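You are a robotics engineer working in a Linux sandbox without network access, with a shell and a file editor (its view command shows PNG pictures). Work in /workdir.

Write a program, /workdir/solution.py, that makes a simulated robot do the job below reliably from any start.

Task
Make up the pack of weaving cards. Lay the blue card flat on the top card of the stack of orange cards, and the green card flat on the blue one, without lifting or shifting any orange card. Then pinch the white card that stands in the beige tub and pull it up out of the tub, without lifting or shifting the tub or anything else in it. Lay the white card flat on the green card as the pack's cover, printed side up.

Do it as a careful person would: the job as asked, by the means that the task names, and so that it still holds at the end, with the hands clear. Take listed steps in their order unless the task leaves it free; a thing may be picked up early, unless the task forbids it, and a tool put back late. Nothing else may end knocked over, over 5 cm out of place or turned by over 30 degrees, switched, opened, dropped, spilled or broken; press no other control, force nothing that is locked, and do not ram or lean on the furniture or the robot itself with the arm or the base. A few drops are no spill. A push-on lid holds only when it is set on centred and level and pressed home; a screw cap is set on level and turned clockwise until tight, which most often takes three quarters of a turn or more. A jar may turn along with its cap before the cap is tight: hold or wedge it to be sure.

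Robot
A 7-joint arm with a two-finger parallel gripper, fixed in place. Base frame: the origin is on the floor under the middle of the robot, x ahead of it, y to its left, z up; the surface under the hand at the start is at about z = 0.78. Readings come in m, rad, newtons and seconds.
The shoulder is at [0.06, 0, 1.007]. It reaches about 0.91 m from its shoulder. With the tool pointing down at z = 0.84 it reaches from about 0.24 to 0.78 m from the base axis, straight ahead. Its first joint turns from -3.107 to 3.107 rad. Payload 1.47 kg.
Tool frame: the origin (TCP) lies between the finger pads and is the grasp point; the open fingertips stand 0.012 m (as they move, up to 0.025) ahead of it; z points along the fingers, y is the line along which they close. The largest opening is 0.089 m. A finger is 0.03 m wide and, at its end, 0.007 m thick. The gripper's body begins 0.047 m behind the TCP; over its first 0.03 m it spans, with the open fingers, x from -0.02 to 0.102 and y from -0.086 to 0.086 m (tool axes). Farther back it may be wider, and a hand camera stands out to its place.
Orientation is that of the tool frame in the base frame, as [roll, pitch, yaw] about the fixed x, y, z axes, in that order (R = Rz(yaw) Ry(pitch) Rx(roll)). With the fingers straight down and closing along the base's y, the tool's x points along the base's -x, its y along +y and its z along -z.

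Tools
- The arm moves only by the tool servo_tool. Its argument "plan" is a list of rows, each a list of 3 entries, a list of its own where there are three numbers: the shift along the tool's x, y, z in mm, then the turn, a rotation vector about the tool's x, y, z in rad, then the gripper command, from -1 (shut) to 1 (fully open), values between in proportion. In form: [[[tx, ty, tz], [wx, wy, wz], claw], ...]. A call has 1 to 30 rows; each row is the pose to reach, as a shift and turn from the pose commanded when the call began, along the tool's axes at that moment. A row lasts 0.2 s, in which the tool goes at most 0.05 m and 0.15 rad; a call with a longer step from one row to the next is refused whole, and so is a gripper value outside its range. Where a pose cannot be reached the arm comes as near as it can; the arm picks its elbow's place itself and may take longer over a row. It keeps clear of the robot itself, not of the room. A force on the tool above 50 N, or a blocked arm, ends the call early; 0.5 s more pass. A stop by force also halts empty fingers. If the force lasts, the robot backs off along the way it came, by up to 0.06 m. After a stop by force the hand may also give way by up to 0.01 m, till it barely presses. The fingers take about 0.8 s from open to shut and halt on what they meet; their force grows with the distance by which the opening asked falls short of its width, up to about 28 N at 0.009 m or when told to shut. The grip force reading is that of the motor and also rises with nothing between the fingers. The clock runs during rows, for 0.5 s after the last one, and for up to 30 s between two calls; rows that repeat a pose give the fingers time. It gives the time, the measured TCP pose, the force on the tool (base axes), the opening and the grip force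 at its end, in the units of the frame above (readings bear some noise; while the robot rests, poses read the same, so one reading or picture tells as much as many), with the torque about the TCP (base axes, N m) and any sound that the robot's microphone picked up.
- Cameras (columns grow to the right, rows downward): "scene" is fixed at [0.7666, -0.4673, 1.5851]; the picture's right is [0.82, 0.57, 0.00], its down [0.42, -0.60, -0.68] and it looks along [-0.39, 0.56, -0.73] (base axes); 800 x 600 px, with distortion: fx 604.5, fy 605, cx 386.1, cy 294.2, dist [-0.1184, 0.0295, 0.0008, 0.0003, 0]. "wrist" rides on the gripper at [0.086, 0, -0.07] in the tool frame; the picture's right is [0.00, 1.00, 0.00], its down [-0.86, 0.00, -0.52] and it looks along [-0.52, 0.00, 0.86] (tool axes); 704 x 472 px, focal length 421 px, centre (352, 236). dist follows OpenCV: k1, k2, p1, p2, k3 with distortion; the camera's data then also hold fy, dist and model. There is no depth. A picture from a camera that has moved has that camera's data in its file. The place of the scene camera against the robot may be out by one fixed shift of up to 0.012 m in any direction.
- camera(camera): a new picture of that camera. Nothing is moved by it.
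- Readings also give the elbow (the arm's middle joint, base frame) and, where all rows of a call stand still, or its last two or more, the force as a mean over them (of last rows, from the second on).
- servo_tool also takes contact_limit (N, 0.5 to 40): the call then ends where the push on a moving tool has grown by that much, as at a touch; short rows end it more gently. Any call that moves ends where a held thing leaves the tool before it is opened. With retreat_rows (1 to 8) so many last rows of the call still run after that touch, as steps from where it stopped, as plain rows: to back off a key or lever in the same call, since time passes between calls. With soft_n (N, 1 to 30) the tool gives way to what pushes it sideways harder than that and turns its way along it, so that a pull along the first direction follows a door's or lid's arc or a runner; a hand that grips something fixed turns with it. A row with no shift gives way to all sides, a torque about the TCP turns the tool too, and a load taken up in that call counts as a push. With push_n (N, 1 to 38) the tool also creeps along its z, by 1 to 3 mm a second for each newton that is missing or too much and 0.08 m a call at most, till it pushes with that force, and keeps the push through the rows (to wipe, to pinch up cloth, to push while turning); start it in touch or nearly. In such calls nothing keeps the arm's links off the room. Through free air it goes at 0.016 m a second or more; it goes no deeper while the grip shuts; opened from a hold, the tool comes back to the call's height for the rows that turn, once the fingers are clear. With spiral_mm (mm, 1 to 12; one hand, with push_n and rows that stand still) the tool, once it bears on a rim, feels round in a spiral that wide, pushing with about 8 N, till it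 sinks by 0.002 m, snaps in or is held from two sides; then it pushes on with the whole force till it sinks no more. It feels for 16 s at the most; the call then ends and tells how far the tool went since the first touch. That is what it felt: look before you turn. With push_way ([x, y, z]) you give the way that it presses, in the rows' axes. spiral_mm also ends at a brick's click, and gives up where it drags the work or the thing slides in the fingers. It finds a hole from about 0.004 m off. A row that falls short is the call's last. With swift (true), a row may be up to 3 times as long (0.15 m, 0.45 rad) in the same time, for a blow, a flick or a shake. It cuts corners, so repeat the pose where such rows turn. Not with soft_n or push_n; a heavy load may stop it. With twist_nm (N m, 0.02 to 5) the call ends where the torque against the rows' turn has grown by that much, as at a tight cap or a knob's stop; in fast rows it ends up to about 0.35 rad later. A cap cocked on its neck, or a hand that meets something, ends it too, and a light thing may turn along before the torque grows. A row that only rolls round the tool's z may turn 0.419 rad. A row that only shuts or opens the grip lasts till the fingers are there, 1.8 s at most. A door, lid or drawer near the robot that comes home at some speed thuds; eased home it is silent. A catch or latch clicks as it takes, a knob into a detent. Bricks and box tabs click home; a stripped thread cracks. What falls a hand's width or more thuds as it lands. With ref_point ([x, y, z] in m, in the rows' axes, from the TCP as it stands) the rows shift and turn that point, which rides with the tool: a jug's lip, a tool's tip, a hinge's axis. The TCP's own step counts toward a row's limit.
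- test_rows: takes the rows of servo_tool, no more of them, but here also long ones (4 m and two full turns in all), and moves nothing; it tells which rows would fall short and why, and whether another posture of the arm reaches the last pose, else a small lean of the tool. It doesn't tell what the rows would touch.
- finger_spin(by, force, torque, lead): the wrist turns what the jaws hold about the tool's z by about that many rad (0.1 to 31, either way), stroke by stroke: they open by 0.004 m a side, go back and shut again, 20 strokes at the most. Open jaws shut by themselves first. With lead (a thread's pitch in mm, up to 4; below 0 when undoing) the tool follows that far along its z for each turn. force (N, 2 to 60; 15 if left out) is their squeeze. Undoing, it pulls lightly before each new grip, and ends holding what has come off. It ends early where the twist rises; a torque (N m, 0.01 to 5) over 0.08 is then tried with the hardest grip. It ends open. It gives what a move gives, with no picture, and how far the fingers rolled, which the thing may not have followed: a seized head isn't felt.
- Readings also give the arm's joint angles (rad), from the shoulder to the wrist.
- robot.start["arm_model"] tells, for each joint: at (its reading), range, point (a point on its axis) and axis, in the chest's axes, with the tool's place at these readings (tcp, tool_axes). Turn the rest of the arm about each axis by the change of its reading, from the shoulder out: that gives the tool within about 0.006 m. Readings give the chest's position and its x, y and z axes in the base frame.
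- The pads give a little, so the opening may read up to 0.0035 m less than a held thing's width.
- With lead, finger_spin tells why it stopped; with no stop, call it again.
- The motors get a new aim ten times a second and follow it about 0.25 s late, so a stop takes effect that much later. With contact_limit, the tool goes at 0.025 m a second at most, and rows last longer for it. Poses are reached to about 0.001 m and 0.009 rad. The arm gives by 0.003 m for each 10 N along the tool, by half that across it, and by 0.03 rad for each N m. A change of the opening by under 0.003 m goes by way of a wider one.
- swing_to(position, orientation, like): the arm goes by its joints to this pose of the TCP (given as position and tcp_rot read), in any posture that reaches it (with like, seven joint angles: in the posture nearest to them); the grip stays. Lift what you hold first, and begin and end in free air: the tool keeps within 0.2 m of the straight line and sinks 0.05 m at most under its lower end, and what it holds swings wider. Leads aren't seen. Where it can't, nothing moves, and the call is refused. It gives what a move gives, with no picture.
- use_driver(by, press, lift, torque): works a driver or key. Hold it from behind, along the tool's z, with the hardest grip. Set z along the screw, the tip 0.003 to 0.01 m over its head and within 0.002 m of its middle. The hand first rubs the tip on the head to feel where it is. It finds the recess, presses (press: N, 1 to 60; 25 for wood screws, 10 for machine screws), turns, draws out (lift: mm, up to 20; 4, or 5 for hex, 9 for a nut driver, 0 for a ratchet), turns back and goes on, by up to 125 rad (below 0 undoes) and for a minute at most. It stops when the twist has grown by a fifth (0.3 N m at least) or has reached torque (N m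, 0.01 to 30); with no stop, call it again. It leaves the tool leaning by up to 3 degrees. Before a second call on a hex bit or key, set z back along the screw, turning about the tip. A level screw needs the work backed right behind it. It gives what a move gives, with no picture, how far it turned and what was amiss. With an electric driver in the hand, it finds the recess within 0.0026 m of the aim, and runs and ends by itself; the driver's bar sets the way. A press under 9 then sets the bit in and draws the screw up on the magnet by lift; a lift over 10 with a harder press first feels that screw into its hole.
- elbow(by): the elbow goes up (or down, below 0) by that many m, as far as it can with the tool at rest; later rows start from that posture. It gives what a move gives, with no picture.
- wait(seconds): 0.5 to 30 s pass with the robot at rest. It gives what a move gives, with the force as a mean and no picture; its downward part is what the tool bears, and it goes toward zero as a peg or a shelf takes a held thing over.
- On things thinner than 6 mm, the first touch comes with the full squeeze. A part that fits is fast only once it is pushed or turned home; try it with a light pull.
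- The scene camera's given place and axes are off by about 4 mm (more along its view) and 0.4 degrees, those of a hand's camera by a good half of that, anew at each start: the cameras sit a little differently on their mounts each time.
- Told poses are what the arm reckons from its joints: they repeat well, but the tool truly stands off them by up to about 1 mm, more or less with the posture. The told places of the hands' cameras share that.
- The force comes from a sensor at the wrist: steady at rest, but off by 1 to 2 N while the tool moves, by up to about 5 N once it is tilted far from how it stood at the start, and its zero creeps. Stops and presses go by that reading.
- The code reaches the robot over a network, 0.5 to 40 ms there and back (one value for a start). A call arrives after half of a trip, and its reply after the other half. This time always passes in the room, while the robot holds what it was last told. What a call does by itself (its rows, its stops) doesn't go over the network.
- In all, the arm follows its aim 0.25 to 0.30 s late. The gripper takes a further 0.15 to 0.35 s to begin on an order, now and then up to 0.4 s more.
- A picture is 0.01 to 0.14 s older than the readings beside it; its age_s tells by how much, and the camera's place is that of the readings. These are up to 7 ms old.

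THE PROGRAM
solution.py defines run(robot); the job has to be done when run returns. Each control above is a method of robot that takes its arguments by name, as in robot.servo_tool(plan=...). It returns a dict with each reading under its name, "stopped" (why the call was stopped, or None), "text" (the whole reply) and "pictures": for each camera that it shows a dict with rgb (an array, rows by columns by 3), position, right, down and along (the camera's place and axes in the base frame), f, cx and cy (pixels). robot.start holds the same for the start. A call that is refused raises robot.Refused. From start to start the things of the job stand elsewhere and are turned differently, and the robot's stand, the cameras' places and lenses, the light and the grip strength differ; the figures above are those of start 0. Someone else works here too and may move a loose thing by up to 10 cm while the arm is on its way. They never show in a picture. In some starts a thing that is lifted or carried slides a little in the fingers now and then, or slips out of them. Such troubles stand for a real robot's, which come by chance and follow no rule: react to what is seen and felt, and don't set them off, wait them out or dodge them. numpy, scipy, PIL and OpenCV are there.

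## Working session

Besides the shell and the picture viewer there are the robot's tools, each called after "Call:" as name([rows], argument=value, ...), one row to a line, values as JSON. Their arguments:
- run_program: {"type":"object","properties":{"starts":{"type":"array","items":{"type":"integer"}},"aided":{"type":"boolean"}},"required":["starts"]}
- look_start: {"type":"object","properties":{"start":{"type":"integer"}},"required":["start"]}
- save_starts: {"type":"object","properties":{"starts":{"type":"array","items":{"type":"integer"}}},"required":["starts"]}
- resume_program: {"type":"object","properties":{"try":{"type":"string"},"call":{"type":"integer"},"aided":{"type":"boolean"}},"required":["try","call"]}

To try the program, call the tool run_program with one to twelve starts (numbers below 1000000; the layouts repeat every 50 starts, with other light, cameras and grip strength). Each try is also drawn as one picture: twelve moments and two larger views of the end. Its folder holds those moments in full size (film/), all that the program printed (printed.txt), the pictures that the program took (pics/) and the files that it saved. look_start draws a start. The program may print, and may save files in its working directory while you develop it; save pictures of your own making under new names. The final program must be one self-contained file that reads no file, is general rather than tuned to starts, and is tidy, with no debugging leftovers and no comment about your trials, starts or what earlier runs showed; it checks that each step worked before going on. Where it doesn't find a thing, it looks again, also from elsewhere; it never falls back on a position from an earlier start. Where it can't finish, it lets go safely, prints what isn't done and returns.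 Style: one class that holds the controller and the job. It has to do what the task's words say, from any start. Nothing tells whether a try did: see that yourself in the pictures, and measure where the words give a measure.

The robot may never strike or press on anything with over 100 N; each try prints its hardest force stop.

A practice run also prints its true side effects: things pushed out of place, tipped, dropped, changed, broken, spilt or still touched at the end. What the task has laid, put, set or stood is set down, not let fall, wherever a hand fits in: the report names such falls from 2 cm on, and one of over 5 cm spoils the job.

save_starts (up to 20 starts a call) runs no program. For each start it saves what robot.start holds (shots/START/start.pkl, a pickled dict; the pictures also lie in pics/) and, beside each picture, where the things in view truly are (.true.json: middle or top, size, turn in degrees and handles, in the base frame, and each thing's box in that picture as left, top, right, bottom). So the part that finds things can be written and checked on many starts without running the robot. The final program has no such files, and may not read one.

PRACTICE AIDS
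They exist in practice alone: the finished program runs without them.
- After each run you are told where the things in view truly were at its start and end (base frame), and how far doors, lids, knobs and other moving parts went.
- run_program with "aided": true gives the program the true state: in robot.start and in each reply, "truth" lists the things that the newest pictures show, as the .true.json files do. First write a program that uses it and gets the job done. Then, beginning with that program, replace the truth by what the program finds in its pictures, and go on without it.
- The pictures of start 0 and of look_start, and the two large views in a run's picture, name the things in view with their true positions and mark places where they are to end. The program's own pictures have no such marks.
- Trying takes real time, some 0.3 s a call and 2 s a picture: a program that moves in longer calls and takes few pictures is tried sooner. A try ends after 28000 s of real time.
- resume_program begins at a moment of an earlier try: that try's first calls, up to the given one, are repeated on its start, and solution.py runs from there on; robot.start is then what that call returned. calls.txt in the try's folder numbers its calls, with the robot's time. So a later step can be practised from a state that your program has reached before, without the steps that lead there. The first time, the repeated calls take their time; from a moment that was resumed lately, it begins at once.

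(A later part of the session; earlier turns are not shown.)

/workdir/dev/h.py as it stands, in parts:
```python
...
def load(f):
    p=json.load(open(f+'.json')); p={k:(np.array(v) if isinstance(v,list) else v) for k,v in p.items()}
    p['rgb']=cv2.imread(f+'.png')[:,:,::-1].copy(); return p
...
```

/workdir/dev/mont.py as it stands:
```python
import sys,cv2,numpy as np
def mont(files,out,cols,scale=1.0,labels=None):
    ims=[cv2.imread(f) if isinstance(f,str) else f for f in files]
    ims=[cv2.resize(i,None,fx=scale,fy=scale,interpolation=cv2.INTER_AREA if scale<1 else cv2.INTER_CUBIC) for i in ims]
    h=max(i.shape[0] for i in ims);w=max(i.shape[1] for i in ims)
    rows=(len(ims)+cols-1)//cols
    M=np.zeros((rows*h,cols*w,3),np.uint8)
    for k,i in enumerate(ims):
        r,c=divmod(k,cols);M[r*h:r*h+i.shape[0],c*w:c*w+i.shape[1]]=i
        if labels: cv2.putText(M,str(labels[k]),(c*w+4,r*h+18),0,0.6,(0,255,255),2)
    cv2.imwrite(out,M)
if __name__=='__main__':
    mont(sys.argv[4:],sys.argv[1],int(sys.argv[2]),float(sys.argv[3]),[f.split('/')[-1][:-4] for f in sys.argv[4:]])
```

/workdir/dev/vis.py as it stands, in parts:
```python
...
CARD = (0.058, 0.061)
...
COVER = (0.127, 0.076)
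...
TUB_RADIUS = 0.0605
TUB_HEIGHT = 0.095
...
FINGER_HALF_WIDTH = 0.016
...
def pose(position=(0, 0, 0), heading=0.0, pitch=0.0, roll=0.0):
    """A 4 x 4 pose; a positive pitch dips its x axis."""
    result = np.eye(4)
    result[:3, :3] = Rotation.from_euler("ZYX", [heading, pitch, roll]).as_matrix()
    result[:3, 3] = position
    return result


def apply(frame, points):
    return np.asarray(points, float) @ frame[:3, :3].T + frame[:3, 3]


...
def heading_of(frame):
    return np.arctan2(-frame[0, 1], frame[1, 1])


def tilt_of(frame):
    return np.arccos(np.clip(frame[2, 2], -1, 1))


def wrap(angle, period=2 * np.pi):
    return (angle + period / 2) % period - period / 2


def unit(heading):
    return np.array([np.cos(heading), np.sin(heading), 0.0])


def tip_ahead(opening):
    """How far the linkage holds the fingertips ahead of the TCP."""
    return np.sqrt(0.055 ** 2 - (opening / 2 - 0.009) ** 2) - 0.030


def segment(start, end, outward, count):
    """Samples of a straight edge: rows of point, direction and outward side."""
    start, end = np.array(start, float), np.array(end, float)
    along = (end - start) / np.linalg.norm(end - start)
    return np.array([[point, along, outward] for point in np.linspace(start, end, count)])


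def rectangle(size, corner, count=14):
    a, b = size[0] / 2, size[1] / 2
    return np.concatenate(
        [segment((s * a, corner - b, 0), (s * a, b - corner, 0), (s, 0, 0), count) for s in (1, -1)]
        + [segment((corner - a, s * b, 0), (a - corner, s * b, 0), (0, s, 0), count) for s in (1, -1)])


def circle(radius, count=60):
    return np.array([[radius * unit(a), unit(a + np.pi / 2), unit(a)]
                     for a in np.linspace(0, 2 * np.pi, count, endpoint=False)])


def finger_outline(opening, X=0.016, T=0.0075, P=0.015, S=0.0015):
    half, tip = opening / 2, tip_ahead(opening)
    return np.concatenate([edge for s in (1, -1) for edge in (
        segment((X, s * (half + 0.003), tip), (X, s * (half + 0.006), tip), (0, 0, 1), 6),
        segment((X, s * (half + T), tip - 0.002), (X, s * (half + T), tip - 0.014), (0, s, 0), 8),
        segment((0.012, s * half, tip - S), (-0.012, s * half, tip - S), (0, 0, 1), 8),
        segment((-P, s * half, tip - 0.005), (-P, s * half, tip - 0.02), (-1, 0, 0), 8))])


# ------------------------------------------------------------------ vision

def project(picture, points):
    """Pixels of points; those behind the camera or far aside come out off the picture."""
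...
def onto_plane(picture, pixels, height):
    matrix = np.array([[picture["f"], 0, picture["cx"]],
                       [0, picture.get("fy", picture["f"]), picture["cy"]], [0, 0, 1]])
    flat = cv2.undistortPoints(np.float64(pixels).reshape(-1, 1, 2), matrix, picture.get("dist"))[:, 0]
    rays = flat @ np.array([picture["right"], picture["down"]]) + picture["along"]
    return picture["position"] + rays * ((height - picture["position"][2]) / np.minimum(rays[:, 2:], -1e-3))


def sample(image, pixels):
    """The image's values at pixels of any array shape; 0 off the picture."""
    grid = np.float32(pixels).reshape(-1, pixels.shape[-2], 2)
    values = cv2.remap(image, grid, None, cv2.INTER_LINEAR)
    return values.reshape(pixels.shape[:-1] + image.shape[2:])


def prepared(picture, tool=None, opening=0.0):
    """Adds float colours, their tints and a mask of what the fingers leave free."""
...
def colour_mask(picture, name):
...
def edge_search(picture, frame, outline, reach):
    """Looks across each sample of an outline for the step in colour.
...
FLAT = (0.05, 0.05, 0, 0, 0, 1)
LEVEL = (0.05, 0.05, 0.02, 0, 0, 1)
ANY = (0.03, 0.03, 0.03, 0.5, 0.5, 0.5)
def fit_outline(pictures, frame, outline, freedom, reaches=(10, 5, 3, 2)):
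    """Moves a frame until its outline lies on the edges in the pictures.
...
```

View /workdir/dev/a.png

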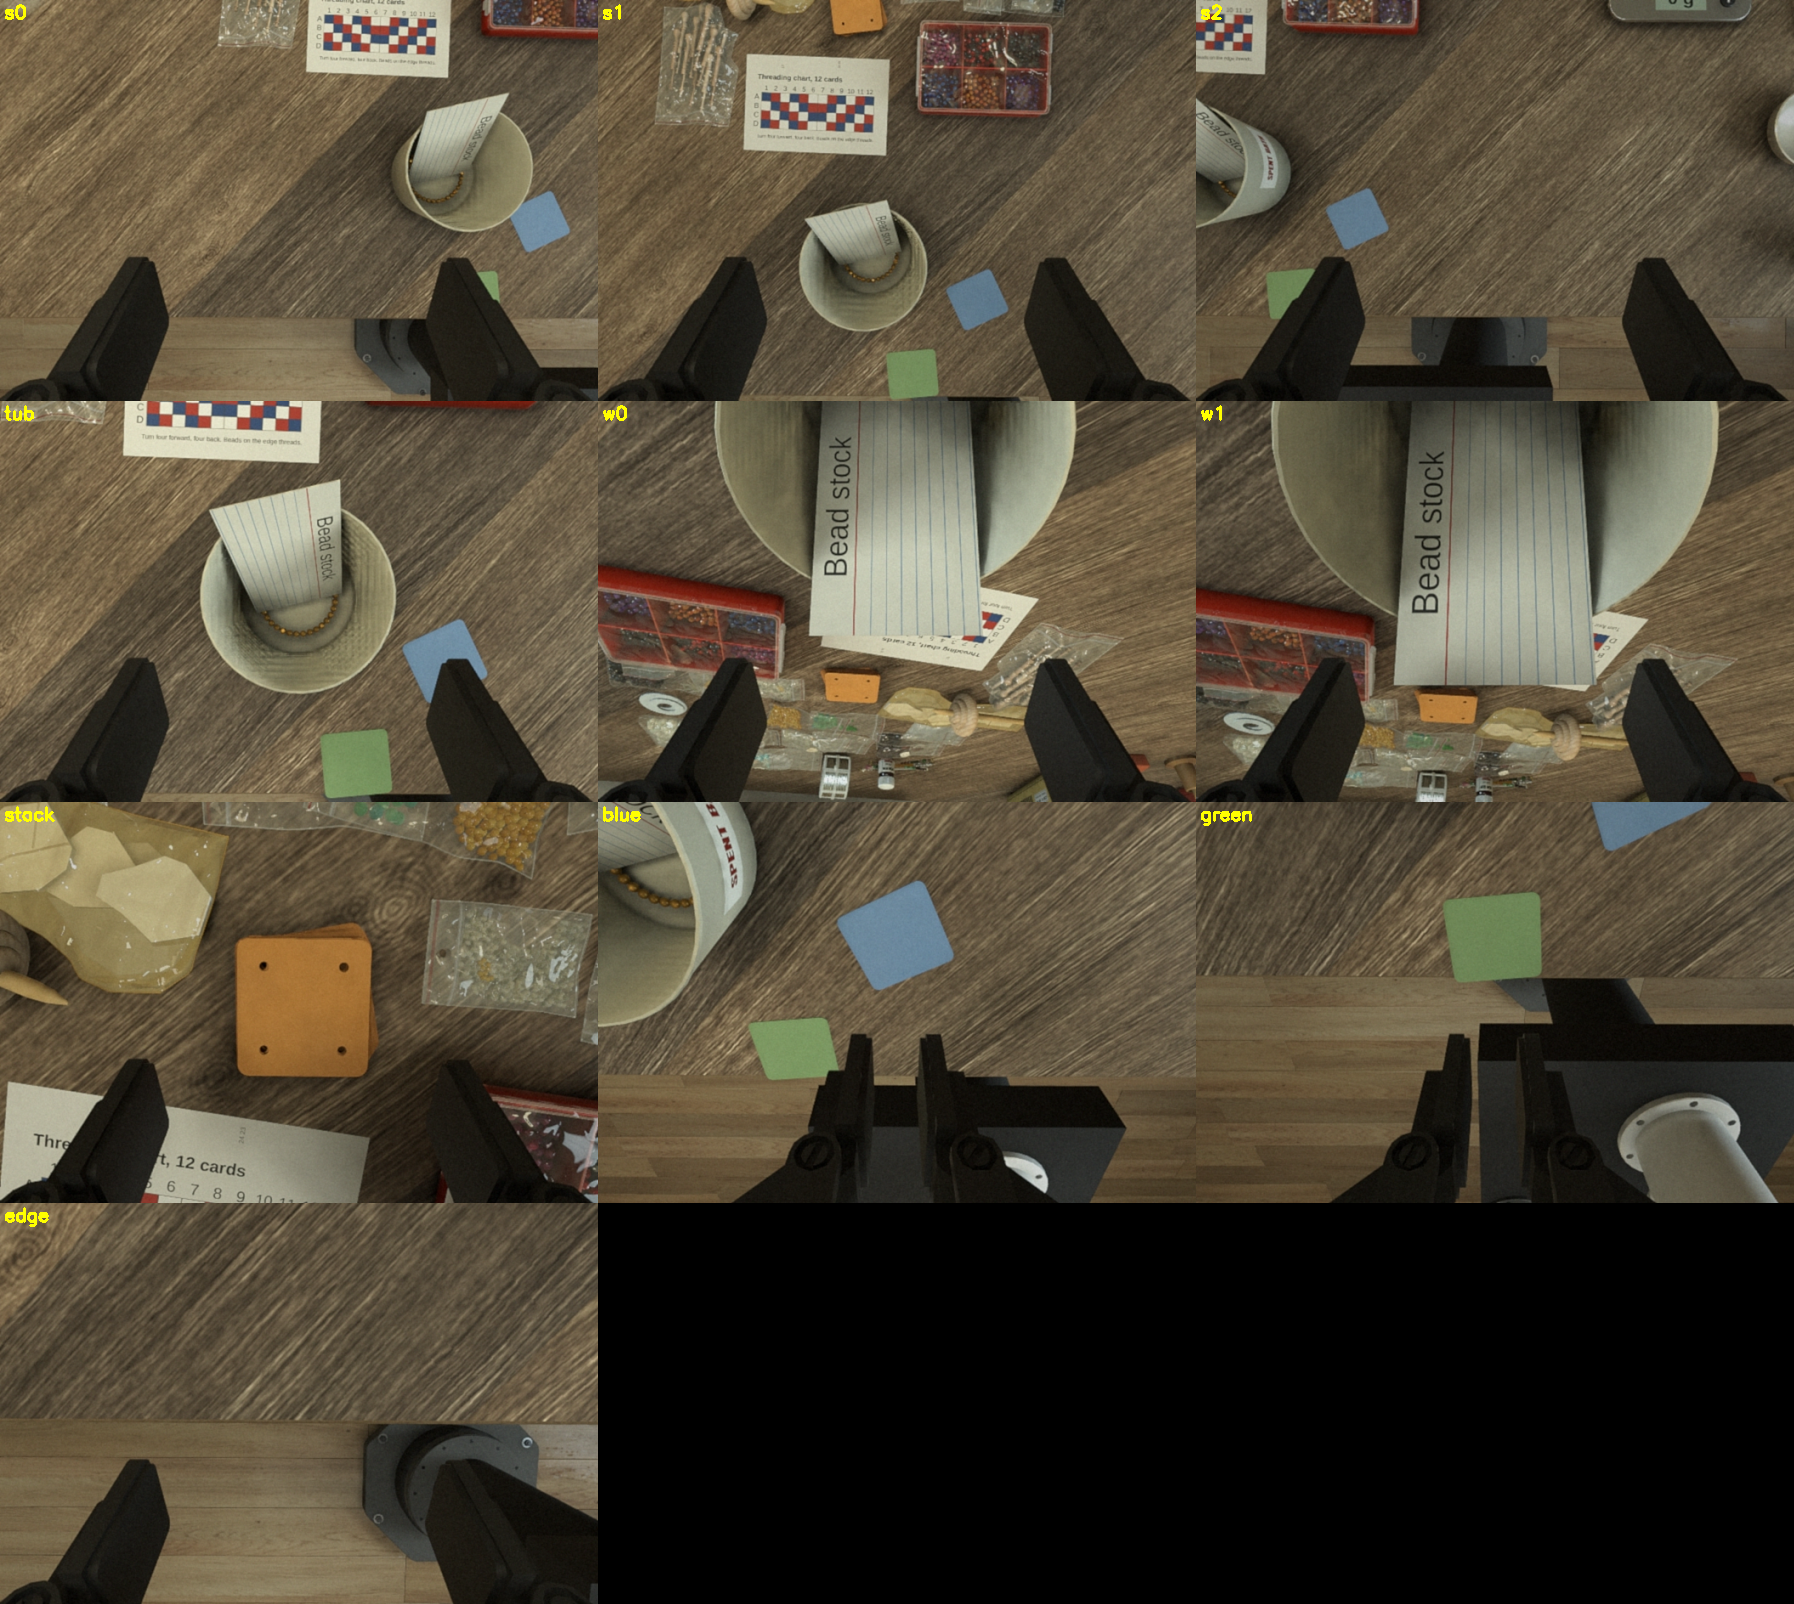

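View /workdir/start0/pics/000_scene.png

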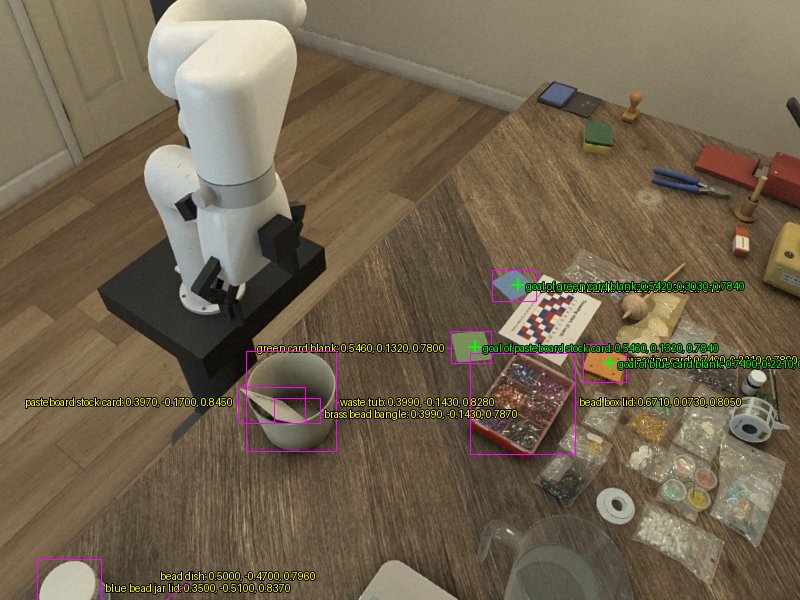

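```bash
cd /workdir && cat > dev/t_f2.py <<'E'
import sys,pickle,time;sys.path.insert(0,'dev')
from vis import *
from mont import mont
def tool(d):
    T=np.eye(4);T[:3,:3]=Rotation.from_euler('xyz',d['tcp_rot']).as_matrix();T[:3,3]=d['position'];return T
ims=[]
for s in (0,1,2,3):
    d=pickle.load(open(f'shots/{s}/start.pkl','rb'));p=prepared(d['pictures']['wrist']);T=tool(d);o=finger_outline(d['grip_width'])
    F,q=fit_outline([p],T,o,(0.005,0.005,0.005,0.004,0.004,0.004),(20,10,5,3,2))
    px=project(p,apply(F,o[:,0]))
    im=np.uint8(255*(p['rgb'][:,:,::-1]/255.)**0.5)
    for half in (px[:30],px[30:]):
        c=np.int32(half.mean(0))-[55,55];k=4
        cr=cv2.resize(im[c[1]:c[1]+110,c[0]:c[0]+110],None,fx=k,fy=k,interpolation=cv2.INTER_CUBIC)
        for a in half: cv2.circle(cr,tuple(np.int32((a-c+0.5)*k)),1,(0,0,255),-1)
        ims.append(cr)
mont(ims,'dev/a.png',4)
E
python3 dev/t_f2.py
```

```text
(no output)
```

View /workdir/dev/a.png

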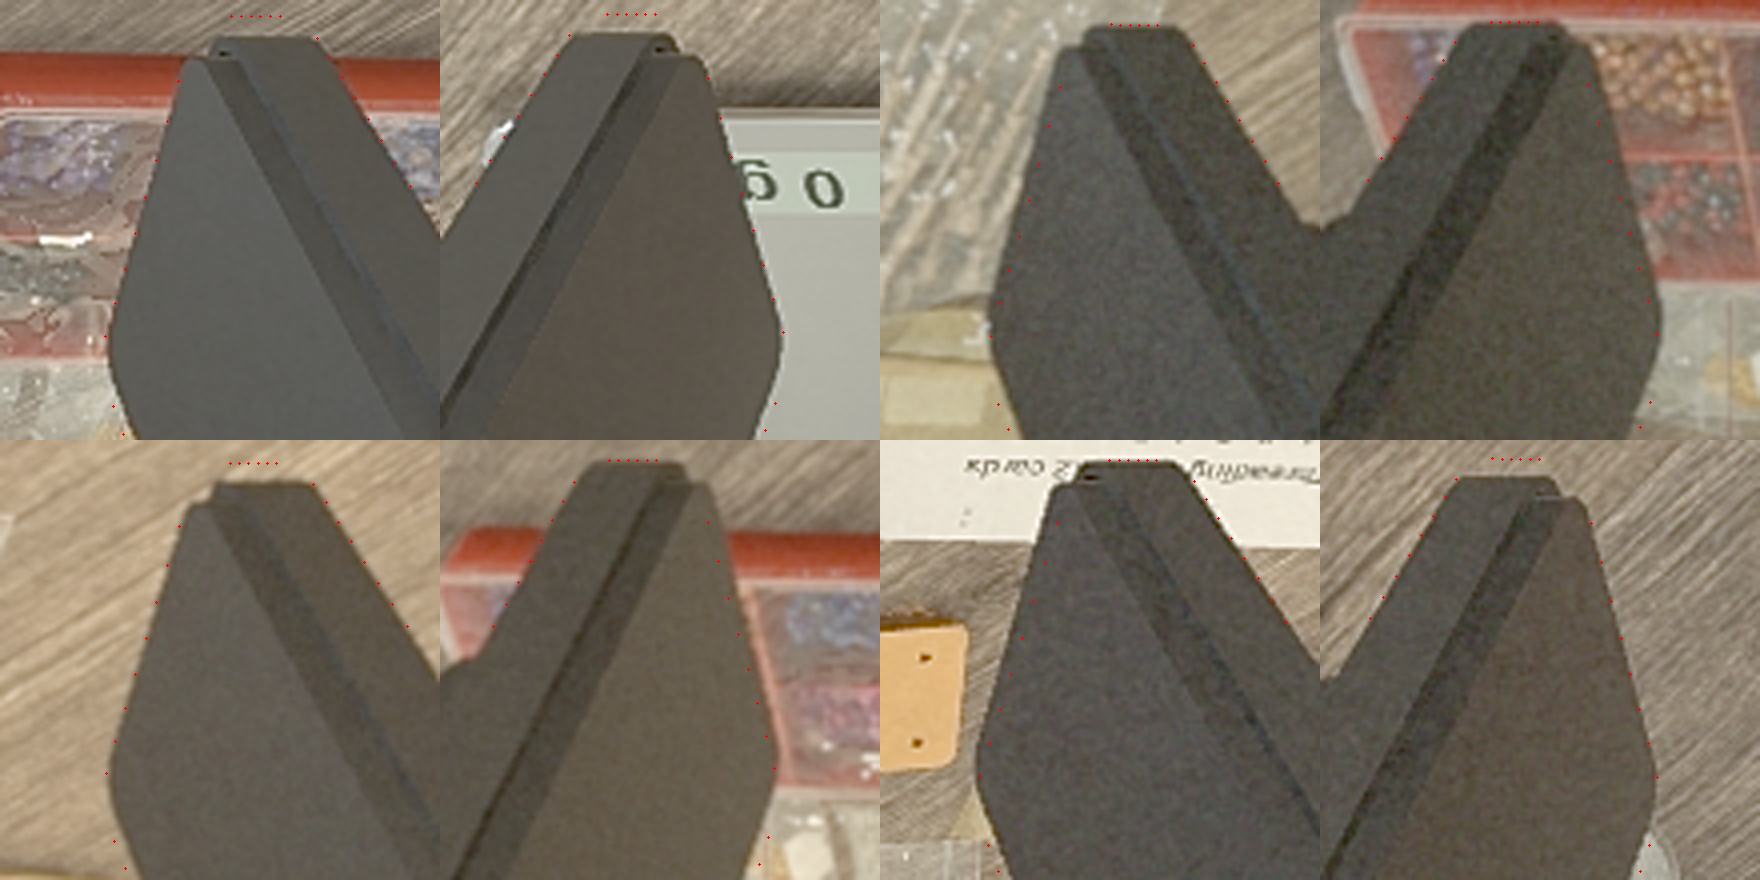

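```bash
cd /workdir && cat > dev/t_f2.py <<'E'
import sys,pickle,time;sys.path.insert(0,'dev')
from vis import *
np.set_printoptions(precision=2,suppress=True,linewidth=200)
def tool(d):
    T=np.eye(4);T[:3,:3]=Rotation.from_euler('xyz',d['tcp_rot']).as_matrix();T[:3,3]=d['position'];return T
D=[pickle.load(open(f'shots/{s}/start.pkl','rb')) for s in range(40)]
P=[prepared(d['pictures']['wrist']) for d in D]
def fo(opening,D_,T,S,T2):
    half, tip = opening / 2, tip_ahead(opening);X=0.016
    return np.concatenate([edge for s in (1, -1) for edge in (
        segment((X, s * (half + 0.003), tip-D_), (X, s * (half + 0.006), tip-D_), (0, 0, 1), 8),
        segment((X, s * (half + T), tip - 0.004), (X, s * (half + T2), tip - 0.014), (0, s, 0), 8),
        segment((0.011, s * half, tip - S), (-0.008, s * half, tip - S), (0, 0, 1), 8))])
par=np.array([0.0015,0.0075,0.0015,0.0075])
for it in range(5):
    out=[];res=[];r0=[]
    for d,p in zip(D,P):
        T=tool(d);o=fo(d['grip_width'],*par)
        F,q=fit_outline([p],T,o,(0.005,0.005,0.005,0.004,0.004,0.004),(24,12,5,3,2))
        E=np.linalg.inv(T)@F;out.append(np.r_[E[:3,3]*1000,np.degrees(Rotation.from_matrix(E[:3,:3]).as_rotvec()),q])
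        f,n,st,seen=edge_search(p,F,o,4);r=np.sum((f-project(p,apply(F,o[:,0])))*n,1);res.append(r)
        J=np.array([np.sum((project(p,apply(F,fo(d['grip_width'],*(par+1e-3*e))[:,0]))-project(p,apply(F,o[:,0])))*n,1) for e in np.eye(4)]).T
        Jt=np.array([np.sum((project(p,apply(F,o[:,0]+1e-3*e))-project(p,apply(F,o[:,0])))*n,1) for e in np.eye(3)]).T
    out=np.array(out);m=np.median(res,0)
    print(par*1000,'mean',out.mean(0),'std',out.std(0),'minq',np.sort(out[:,6])[:6]);
    par=par+1e-3*np.linalg.lstsq(J,m+Jt@(out.mean(0)[:3]*[1,0,1]),rcond=None)[0]
print(m.reshape(6,8));print(out[[1,2,4,6,13,38]])
E
python3 dev/t_f2.py
```

```text
[1.5 7.5 1.5 7.5] mean [-0.53  0.04 -0.59 -0.    0.06  0.01  0.86] std [1.71 1.38 2.4  0.12 0.03 0.14 0.07] minq [0.69 0.75 0.75 0.75 0.77 0.77]
[2.73 7.14 1.98 7.16] mean [-0.01  0.03 -0.01 -0.02  0.    0.    0.95] std [1.71 1.38 2.41 0.13 0.04 0.14 0.04] minq [0.83 0.88 0.88 0.88 0.88 0.9 ]
[2.76 7.14 1.97 7.17] mean [ 0.    0.03  0.   -0.02 -0.01 -0.    0.95] std [1.71 1.38 2.41 0.13 0.04 0.13 0.04] minq [0.83 0.83 0.9  0.9  0.9  0.9 ]
[2.77 7.13 1.97 7.17] mean [ 0.    0.03  0.   -0.02 -0.01 -0.    0.95] std [1.71 1.38 2.41 0.13 0.04 0.14 0.04] minq [0.81 0.85 0.88 0.9  0.92 0.92]
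[2.77 7.13 1.97 7.17] mean [ 0.    0.03  0.   -0.02 -0.01 -0.    0.95] std [1.71 1.38 2.42 0.13 0.04 0.14 0.04] minq [0.81 0.83 0.88 0.9  0.9  0.92]
[[-0.01 -0.02 -0.02 -0.01 -0.01  0.01  0.04  0.01]
 [-0.07 -0.03 -0.03 -0.03 -0.05 -0.04  0.   -0.04]
 [-0.05 -0.02 -0.05 -0.08 -0.06 -0.05 -0.    0.02]
 [-0.04 -0.02 -0.03 -0.02 -0.02 -0.02 -0.05 -0.08]
 [-0.09  0.08  0.08  0.1   0.04  0.02  0.   -0.05]
 [ 0.09  0.07  0.06  0.03  0.03  0.   -0.03 -0.06]]
[[-0.66 -0.91  3.77 -0.1  -0.    0.13  0.98]
 [-3.09  3.73  1.07 -0.13 -0.    0.04  0.98]
 [ 1.08 -0.28 -0.81  0.16 -0.04 -0.03  0.98]
 [ 2.75  0.33 -1.78 -0.18  0.05  0.11  0.98]
 [ 0.3  -0.48 -2.61  0.11  0.05 -0.22  0.96]
 [ 3.31 -0.38 -5.55  0.01 -0.06  0.02  0.98]]
```

```bash
cd /workdir && python3 - <<'E'
s=open('dev/vis.py').read()
a=s.index('def finger_outline');b=s.index('# ------------------------------------------------------------------ vision')
s=s[:a]+'''def finger_outline(opening):
    """The fingertips' silhouette as the wrist camera sees it, in the tool frame."""
    half, tip, x = opening / 2, tip_ahead(opening), FINGER_HALF_WIDTH
    return np.concatenate([edge for s in (1, -1) for edge in (
        segment((x, s * (half + 0.003), tip - 0.00275), (x, s * (half + 0.006), tip - 0.00275), (0, 0, 1), 8),
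        segment((x, s * (half + 0.00715), tip - 0.004), (x, s * (half + 0.00715), tip - 0.014), (0, s, 0), 8),
        segment((0.011, s * half, tip - 0.002), (-0.008, s * half, tip - 0.002), (0, 0, 1), 8))])


'''+s[b:]
s+='''

def patch(frame, size, count=9):
    """A grid of points on a rectangle."""
    a, b = np.meshgrid(*(np.linspace(-side / 2, side / 2, count) for side in size), indexing="ij")
    return apply(frame, np.stack([a, b, 0 * a], -1))


def share(picture, mask, points):
    """The share of the points in view that lie on the mask, and the share in view."""
    pixels = project(picture, points)
    seen = sample(picture["free"], pixels) > 0.5
    return (sample(mask, pixels)[seen] > 0).sum() / max(seen.sum(), 1), seen.mean()


def fit_card(picture, name, guess, freedom):
    """The card near a guess, either way round, and how well it fits, from 0 to 1."""
    size, mask = size_of(name), colour_mask(picture, name)
    turns = (0,) if name == "white" else (0, np.pi / 2)
    reach = np.clip(0.006 * picture["f"] / np.linalg.norm(guess[:3, 3] - picture["position"]), 6, 20)
    fits = [fit_outline([picture], guess @ pose(heading=turn), rectangle(size, 0.007), freedom,
                        (reach, reach / 2, 3, 2)) for turn in turns]
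    frame, quality = max(fits, key=lambda fit: fit[1])
    inside, in_view = share(picture, mask, patch(frame, np.subtract(size, 0.012)))
    return frame, quality * inside * min(1.0, in_view / 0.75)


def find_cards(picture, name, height, freedom=FLAT):
    """Every patch of a card's colour and about its size, as (frame, quality)."""
    size = size_of(name)
    mask = cv2.morphologyEx(colour_mask(picture, name), cv2.MORPH_OPEN, np.ones((5, 5), np.uint8))
    found = []
    for contour in cv2.findContours(mask, cv2.RETR_EXTERNAL, cv2.CHAIN_APPROX_NONE)[0]:
        rim = np.float32(onto_plane(picture, contour, height)[:, :2])
        if 0.2 < cv2.contourArea(rim * 1000) / 1e6 / np.prod(size) < 1.6:
            middle, sides, angle = cv2.minAreaRect(rim * 1000)
            if max(sides) / 1000 < 1.4 * max(size):
                heading = np.radians(angle) + (np.pi / 2 if sides[0] < sides[1] else 0)
                guess = pose((middle[0] / 1000, middle[1] / 1000, height), heading)
                found.append(fit_card(picture, name, guess, freedom))
    return found


def find_edge(pictures, guess, reach, length, turn, cell):
    """The table's edge near a guess, whose x axis points onto the table.

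    Lines on the floor shift between viewpoints; only the edge stays put.
    """
    across = np.arange(-reach - 8 * cell, reach + 8.5 * cell, cell)
    along = np.arange(-length, length, 2 * cell)
    a, b = np.meshgrid(across, along, indexing="ij")
    best = (0.0, guess)
    for heading in np.arange(-turn, turn + 1e-9, cell / length):
        frame = guess @ pose(heading=heading)
        points = apply(frame, np.stack([a, b, 0 * a], -1))
        scores = []
        for picture in pictures:
            pixels = project(picture, points)
            seen = cv2.erode(sample(picture["free"], pixels), np.ones((9, 25))) > 0.5
            step = ndimage.gaussian_filter1d(cv2.blur(sample(picture["colour"], pixels), (25, 1)), 1.2, 0, 1)
            step = np.linalg.norm(step, axis=2)
            scores.append(np.log((np.sum(np.log1p(step) * seen, 1) + 15) / (seen.sum(1) + 30)))
        score = np.exp(np.mean(scores, 0))
        peak = 8 + np.argmax(score[8:-8])
        if score[peak] > best[0]:
            low, top, high = score[peak - 1:peak + 2]
            fine = np.clip((high - low) / max(2 * (2 * top - low - high), 1e-6), -1, 1)
            best = (top, frame @ pose((across[peak] + fine * cell, 0, 0)), top / np.median(score))
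    return best[1], best[2]


def find_tubs(picture, height):
    """Pale rings of the tub's size at the height of its rim, as (frame, quality)."""
    cell = 0.002
    middle = onto_plane(picture, [picture["cx"], picture["cy"]], height)[0]
    points = patch(pose(middle), (400 * cell, 400 * cell), 401)
    pixels = project(picture, points)
    light = cv2.GaussianBlur(sample(picture["light"], pixels), (0, 0), 0.8)
    slope = np.array(np.gradient(light))
    slope /= np.linalg.norm(slope, axis=0) + 2
    offset = np.mgrid[-35:36, -35:36] * cell
    radius = np.linalg.norm(offset, axis=0) + 1e-9
    ring, disc = np.exp(-((radius - TUB_RADIUS) / cell) ** 2), np.float32(radius < TUB_RADIUS)
    score = sum(cv2.filter2D(slope[i] * slope[j], -1, ring * offset[i] * offset[j] / radius ** 2 / ring.sum())
                for i in (0, 1) for j in (0, 1))
    mask = colour_mask(picture, "white")
    score *= cv2.filter2D(np.float32(sample(mask, pixels)), -1, disc / disc.sum())
    peaks = np.argwhere((score == ndimage.maximum_filter(score, 21)) & (score > max(0.1, 0.6 * score.max())))
    return [fit_outline([picture], pose(points[i, j]), circle(TUB_RADIUS), FLAT, (5, 3, 2)) for i, j in peaks]


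def find_standing_cover(picture, tub):
    """The white card leaning on the rim of the tub; its x axis runs down to its foot."""
    outline = rectangle(COVER, 0.003)
    chord = np.sqrt((TUB_RADIUS - 0.0025) ** 2 - (COVER[1] / 2) ** 2)
    guesses = []
    for heading in np.radians(np.arange(0, 360, 5)):
        for pitch in np.radians([48, 54, 60, 66]):
            rest = pose(tub[:3, 3] - chord * unit(heading), heading, pitch)
            frame = rest @ pose(((TUB_HEIGHT - 0.01) / np.sin(pitch) - COVER[0] / 2, 0, 0))
            *_, step, seen = edge_search(picture, frame, outline, 4)
            guesses.append((np.mean(np.log1p(step) * seen), frame))
    guesses.sort(key=lambda guess: -guess[0])
    return max((fit_outline([picture], frame, outline, ANY, (8, 5, 3, 2)) for _, frame in guesses[:6]),
               key=lambda fit: fit[1])
'''
s=s.replace('''def tip_ahead(opening):''','''def size_of(name):
    return COVER if name == "white" else CARD


def tip_ahead(opening):''')
open('dev/vis.py','w').write(s)
E
cat > dev/dat.py <<'E'
import sys,pickle,time;sys.path.insert(0,'/workdir/dev')
from vis import *
from mont import mont
np.set_printoptions(precision=2,suppress=True,linewidth=200)
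def tool(p,r):
    T=np.eye(4);T[:3,:3]=Rotation.from_euler('xyz',r).as_matrix();T[:3,3]=p;return T
def data(s):
    V,T=pickle.load(open(f'/workdir/dev/data/{s}.pkl','rb'))
    d=pickle.load(open(f'/workdir/shots/{s}/start.pkl','rb'));T0=tool(d['position'],d['tcp_rot'])
    F,q=fit_outline([prepared(d['pictures']['wrist'])],T0,finger_outline(d['grip_width']),(0.005,0.005,0.005,0.004,0.004,0.004),(24,12,5,3,2))
    E=np.linalg.inv(F)@T0;out={}
    for k,v in V.items():
        t=tool(v['tcp'],v['rot']);M=t@E@np.linalg.inv(t);v=dict(v)
        v['position']=apply(M,v['position'])
        for a in('right','down','along'):v[a]=M[:3,:3]@v[a]
        out[k]=prepared(v,t,v['w'])
    return out,T
def draw(im,p,F,o,c=(0,0,255)):
    for a in project(p,apply(F,o[:,0])): cv2.circle(im,tuple(np.int32(np.clip(a,-1e4,1e4)*8+0.5)),8,c,-1,16,3)
S=[1,2,4,6,13,38]
E
cat > dev/t_v.py <<'E'
from dat import *
for s in S:
    V,T=data(s);print('start',s)
    for n,tn,h in(('blue','blue card blank',0.7808),('green','green card blank',0.7808),('orange','weaving card',0.79)):
        c=np.array(T[tn]['centre']);o=[]
        for k,p in V.items():
            if k[0]=='w':continue
            for F,q in find_cards(p,n,h,LEVEL if k=='stack' else FLAT):
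                e=(F[:3,3]-c)*1000
                o.append('%s(%.1f %.1f %.1f|%.0f q%.2f)'%(k,*e,np.degrees(wrap(heading_of(F)-np.radians(T[tn]['yaw']),np.pi)),q))
        print(' ',n,' '.join(o))
    ex=T['weaving card']['centre'][0]-0.479
    t=time.time();E,q=find_edge([V[k] for k in('s0','s1','s2')],pose((0.27,0.15,0.78)),0.15,0.6,0.03,0.0015)
    o='%.1f %.2f q%.2f t%.1f'%((E[0,3]-ex)*1000,np.degrees(heading_of(E)),q,time.time()-t)
    for k in('edge','green','blue'):
        y=V[k]['position'][1];F,q=find_edge([V[k]],E@pose((0,y-0.15,0)),0.005,0.12,0.008,0.0004);o+=' | %s %.1f q%.2f'%(k,(F[0,3]-ex)*1000,q)
    print('  edge',o)
    c=np.array(T['waste tub']['centre']);o=[]
    for k in('s0','s1','s2','tub'):
        for F,q in find_tubs(V[k],0.875): o.append('%s(%.1f %.1f q%.2f)'%(k,*((F[:2,3]-c[:2])*1000),q))
    print('  tub',' '.join(o))
    g=T['pasteboard stock card'];t=time.time()
    G,q=find_standing_cover(V['tub'],F)
    def sh(G,q):return '%s %.1f %.1f roll %.1f q%.2f'%((G[:3,3]-g['centre'])*1000,np.degrees(wrap(heading_of(G)-np.radians(g['yaw']))),np.degrees(tilt_of(G))-g['tilt'],np.degrees(G[2,1]),q)
    print('  cover',sh(G,q),'t%.1f'%(time.time()-t),'|',sh(*fit_outline([V['tub'],V['w0']],G,rectangle(COVER,0.003),ANY,(12,6,3,2))))
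E
cd dev && time python3 t_v.py
```

```text
start 1
  blue s0(0.9 1.2 0.8|0 q0.86) s1(1.0 0.5 0.8|0 q0.82) s2(0.4 1.0 0.8|1 q0.65) tub(11.2 5.6 0.8|-0 q0.42) blue(-0.0 -0.1 0.8|0 q0.82) green(-23.9 -3.5 0.8|-28 q0.15)
  green s1(1.1 0.5 0.8|0 q1.00) tub(0.5 0.5 0.8|0 q0.90) blue(-0.1 0.2 0.8|0 q1.00) green(-0.2 -0.2 0.8|0 q0.82)
  orange s1(-13.3 -0.1 1.0|86 q0.34) stack(-0.7 -0.4 2.2|-0 q0.76)
  edge 2.7 -0.29 q2.39 t0.4 | edge -0.2 q3.58 | green 0.8 q4.48 | blue 2.4 q1.86
  tub s0(1.6 -1.4 q0.47) s1(-1.3 1.5 q0.43) s2(-15.6 -36.1 q0.38) s2(8.0 -47.4 q0.27) s2(101.0 -67.3 q0.40) tub(4.0 0.7 q0.28)
  cover [-0.08  0.39  3.16] 0.4 0.4 roll -0.3 q0.89 t0.3 | [-0.14  0.03  3.37] 0.3 0.3 roll 0.0 q0.66
start 2
  blue s0(2.1 1.0 0.8|-0 q0.79) s1(2.1 1.0 0.8|-0 q0.73) s2(1.6 1.4 0.8|-0 q0.70) blue(0.9 1.2 0.8|-0 q0.82) green(1.0 1.0 0.8|-0 q0.79)
  green s1(2.1 0.7 0.8|-0 q0.77) s2(2.0 1.1 0.8|-0 q0.82) tub(1.6 1.6 0.8|-0 q0.79) blue(-8.5 18.2 0.8|-81 q0.14) green(1.0 0.9 0.8|-0 q0.98)
  orange stack(0.9 1.1 2.6|-0 q0.88)
  edge 2.5 -0.00 q3.68 t0.4 | edge 1.2 q3.39 | green 3.2 q3.40 | blue 1.6 q1.97
  tub s0(-200.0 429.9 q0.32) s1(173.4 370.5 q0.16) s2(-0.3 -1.2 q0.42) tub(5.5 -3.7 q0.17)
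  cover [-31.31  -6.44   0.47] -90.0 0.9 roll 0.9 q0.50 t0.3 | [-32.13  -4.27   4.25] -91.5 2.0 roll 0.0 q0.33
start 4
  blue s0(-1.2 -3.3 0.8|-0 q0.79) s1(-239.6 -228.3 0.8|83 q0.23) s1(-1.6 -3.0 0.8|-0 q0.86) s2(-2.7 -3.0 0.8|-0 q0.76) tub(-1.9 -2.5 0.8|-0 q0.87) blue(-1.6 -4.3 0.8|90 q0.50) edge(-224.3 14.6 0.8|-48 q0.13)
  green s0(-1.2 -3.2 0.8|0 q0.91) s1(-1.7 -2.7 0.8|0 q0.82) s2(-2.3 -2.8 0.8|1 q1.00) blue(-2.3 1.5 0.8|-0 q0.46) green(-1.2 -2.0 0.8|0 q0.86) edge(-0.3 -2.7 0.8|1 q0.67)
  orange stack(0.9 -2.5 -4.8|90 q0.65)
  edge -1.0 -0.00 q3.47 t0.4 | edge -0.1 q3.41 | green -0.4 q4.07 | blue -6.0 q2.23
  tub s0(-282.2 219.2 q0.23) s1(-1.3 -5.2 q0.38) s1(86.5 201.3 q0.16) s2(-3.5 -0.5 q0.42) tub(1.2 0.1 q0.25)
  cover [-4.16 -4.06  0.88] -0.3 -3.5 roll 0.7 q0.61 t0.3 | [-2.43 -2.63  2.05] -0.0 -0.2 roll -0.1 q0.79
start 6
  blue s0(1.3 -1.3 0.8|0 q0.73) blue(0.6 -1.0 0.8|-0 q0.88) green(0.6 -1.8 0.8|-0 q0.79) edge(0.6 -1.0 0.8|-0 q0.88)
  green s0(1.5 -1.2 0.8|1 q0.89) s1(1.0 -1.8 0.8|1 q0.98) blue(-24.2 5.6 0.8|-67 q0.13) green(0.7 -1.6 0.8|0 q0.88)
  orange stack(2.4 -1.0 -5.2|90 q0.72)
  edge 2.2 0.14 q3.71 t0.4 | edge 1.0 q3.19 | green 2.1 q1.86 | blue 1.9 q3.35
  tub s0(-258.5 152.7 q0.20) s0(4.1 -0.2 q0.43) s0(10.2 41.6 q0.31) s1(1.4 -4.1 q0.43) s2(0.8 -1.3 q0.42) tub(2.2 -2.6 q0.28)
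  cover [ 0.27 -0.89  2.63] 0.0 -0.2 roll -0.0 q1.00 t0.3 | [-0.08 -0.96  0.77] 0.0 -0.5 roll 0.0 q0.79
start 13
  blue s0(-0.2 -0.9 0.8|0 q0.88) s1(-0.4 -1.1 0.8|0 q0.91) blue(-0.9 -0.8 0.8|0 q0.95)
  green s2(-1.1 -1.0 0.8|0 q0.80) green(-0.6 -0.9 0.8|0 q0.88)
  orange s1(-1.0 -0.6 1.0|-0 q0.79) stack(-0.6 -0.3 2.2|-0 q0.80)
  edge 0.2 -0.14 q2.24 t0.4 | edge 0.5 q3.14 | green -4.4 q4.24 | blue 0.2 q2.48
  tub s0(141.3 555.7 q0.39) s0(145.7 450.0 q0.17) s1(169.8 406.1 q0.22) s1(175.6 466.9 q0.35) s2(-0.6 -4.0 q0.46) tub(-1.8 -3.0 q0.32)
  cover [-0.59 -1.29  2.17] 0.4 -0.3 roll -0.0 q0.98 t0.3 | [-0.96 -0.2   0.16] 0.5 -0.7 roll -0.3 q0.66
start 38
  blue s0(-2.0 -1.3 0.8|-0 q0.55) s1(-2.3 -0.9 0.8|0 q0.68) s2(-2.0 -1.4 0.8|0 q0.93) tub(-1.6 -1.2 0.8|-0 q0.93) blue(-2.0 -0.9 0.8|0 q0.66)
  green s0(-2.2 -1.2 0.8|-0 q0.86) s1(-2.5 -1.0 0.8|-0 q0.89) s2(-1.9 -0.9 0.8|-0 q0.94) tub(-1.6 -1.2 0.8|-0 q0.95) green(-1.9 -0.2 0.8|-0 q0.86) edge(-2.8 9.7 0.8|-86 q0.28)
  orange s1(-2.4 -1.6 1.0|-1 q0.71) stack(0.5 -0.8 -4.3|90 q0.63)
  edge -1.4 -0.00 q2.21 t0.4 | edge -0.9 q3.33 | green -1.3 q5.04 | blue -2.4 q2.02
  tub s0(234.6 271.0 q0.31) s1(259.5 224.1 q0.27) s1(266.0 286.7 q0.37) s2(-3.6 -3.3 q0.41) tub(-2.6 0.5 q0.30)
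  cover [-5.45 -4.82 13.34] -0.2 8.1 roll 2.4 q0.54 t0.4 | [-5.97 -4.85 12.11] 1.0 8.0 roll 1.6 q0.46
real	0m11.202s
user	0m10.769s
sys	0m0.433s
```

```bash
cd /workdir/dev && cat > t_w.py <<'E'
from dat import *
ims=[]
def crop(p,F,o,half,k):
    c=np.int32(project(p,F[:3,3]));im=cv2.copyMakeBorder(p['rgb'][:,:,::-1],300,300,300,300,0)
    a=c-half+300;cr=cv2.resize(im[a[1]:a[1]+2*half,a[0]:a[0]+2*half],(560,560),interpolation=cv2.INTER_CUBIC);k=280/half
    for q in project(p,apply(F,o[:,0])): cv2.circle(cr,tuple(np.int32(((q-c+half+0.5)*k-0.5)*8)),8,(0,0,255),-1,16,3)
    return cr
for s in (2,4,38):
    V,T=data(s)
    p=V['tub'];c=np.array(T['waste tub']['centre']);c[2]=0.875;ims.append(crop(p,pose(c),circle(TUB_RADIUS),150,2))
    p=V['stack'];F,q=max(find_cards(p,'orange',0.79,LEVEL),key=lambda f:f[1]);ims.append(crop(p,F,rectangle(CARD,0.007),110,2))
    p=V['blue'];F,q=max(find_cards(p,'blue',0.7808),key=lambda f:f[1]);ims.append(crop(p,F,rectangle(CARD,0.007),90,2))
mont(ims,'a.png',3)
E
python3 t_w.py
```

```text
(no output)
```

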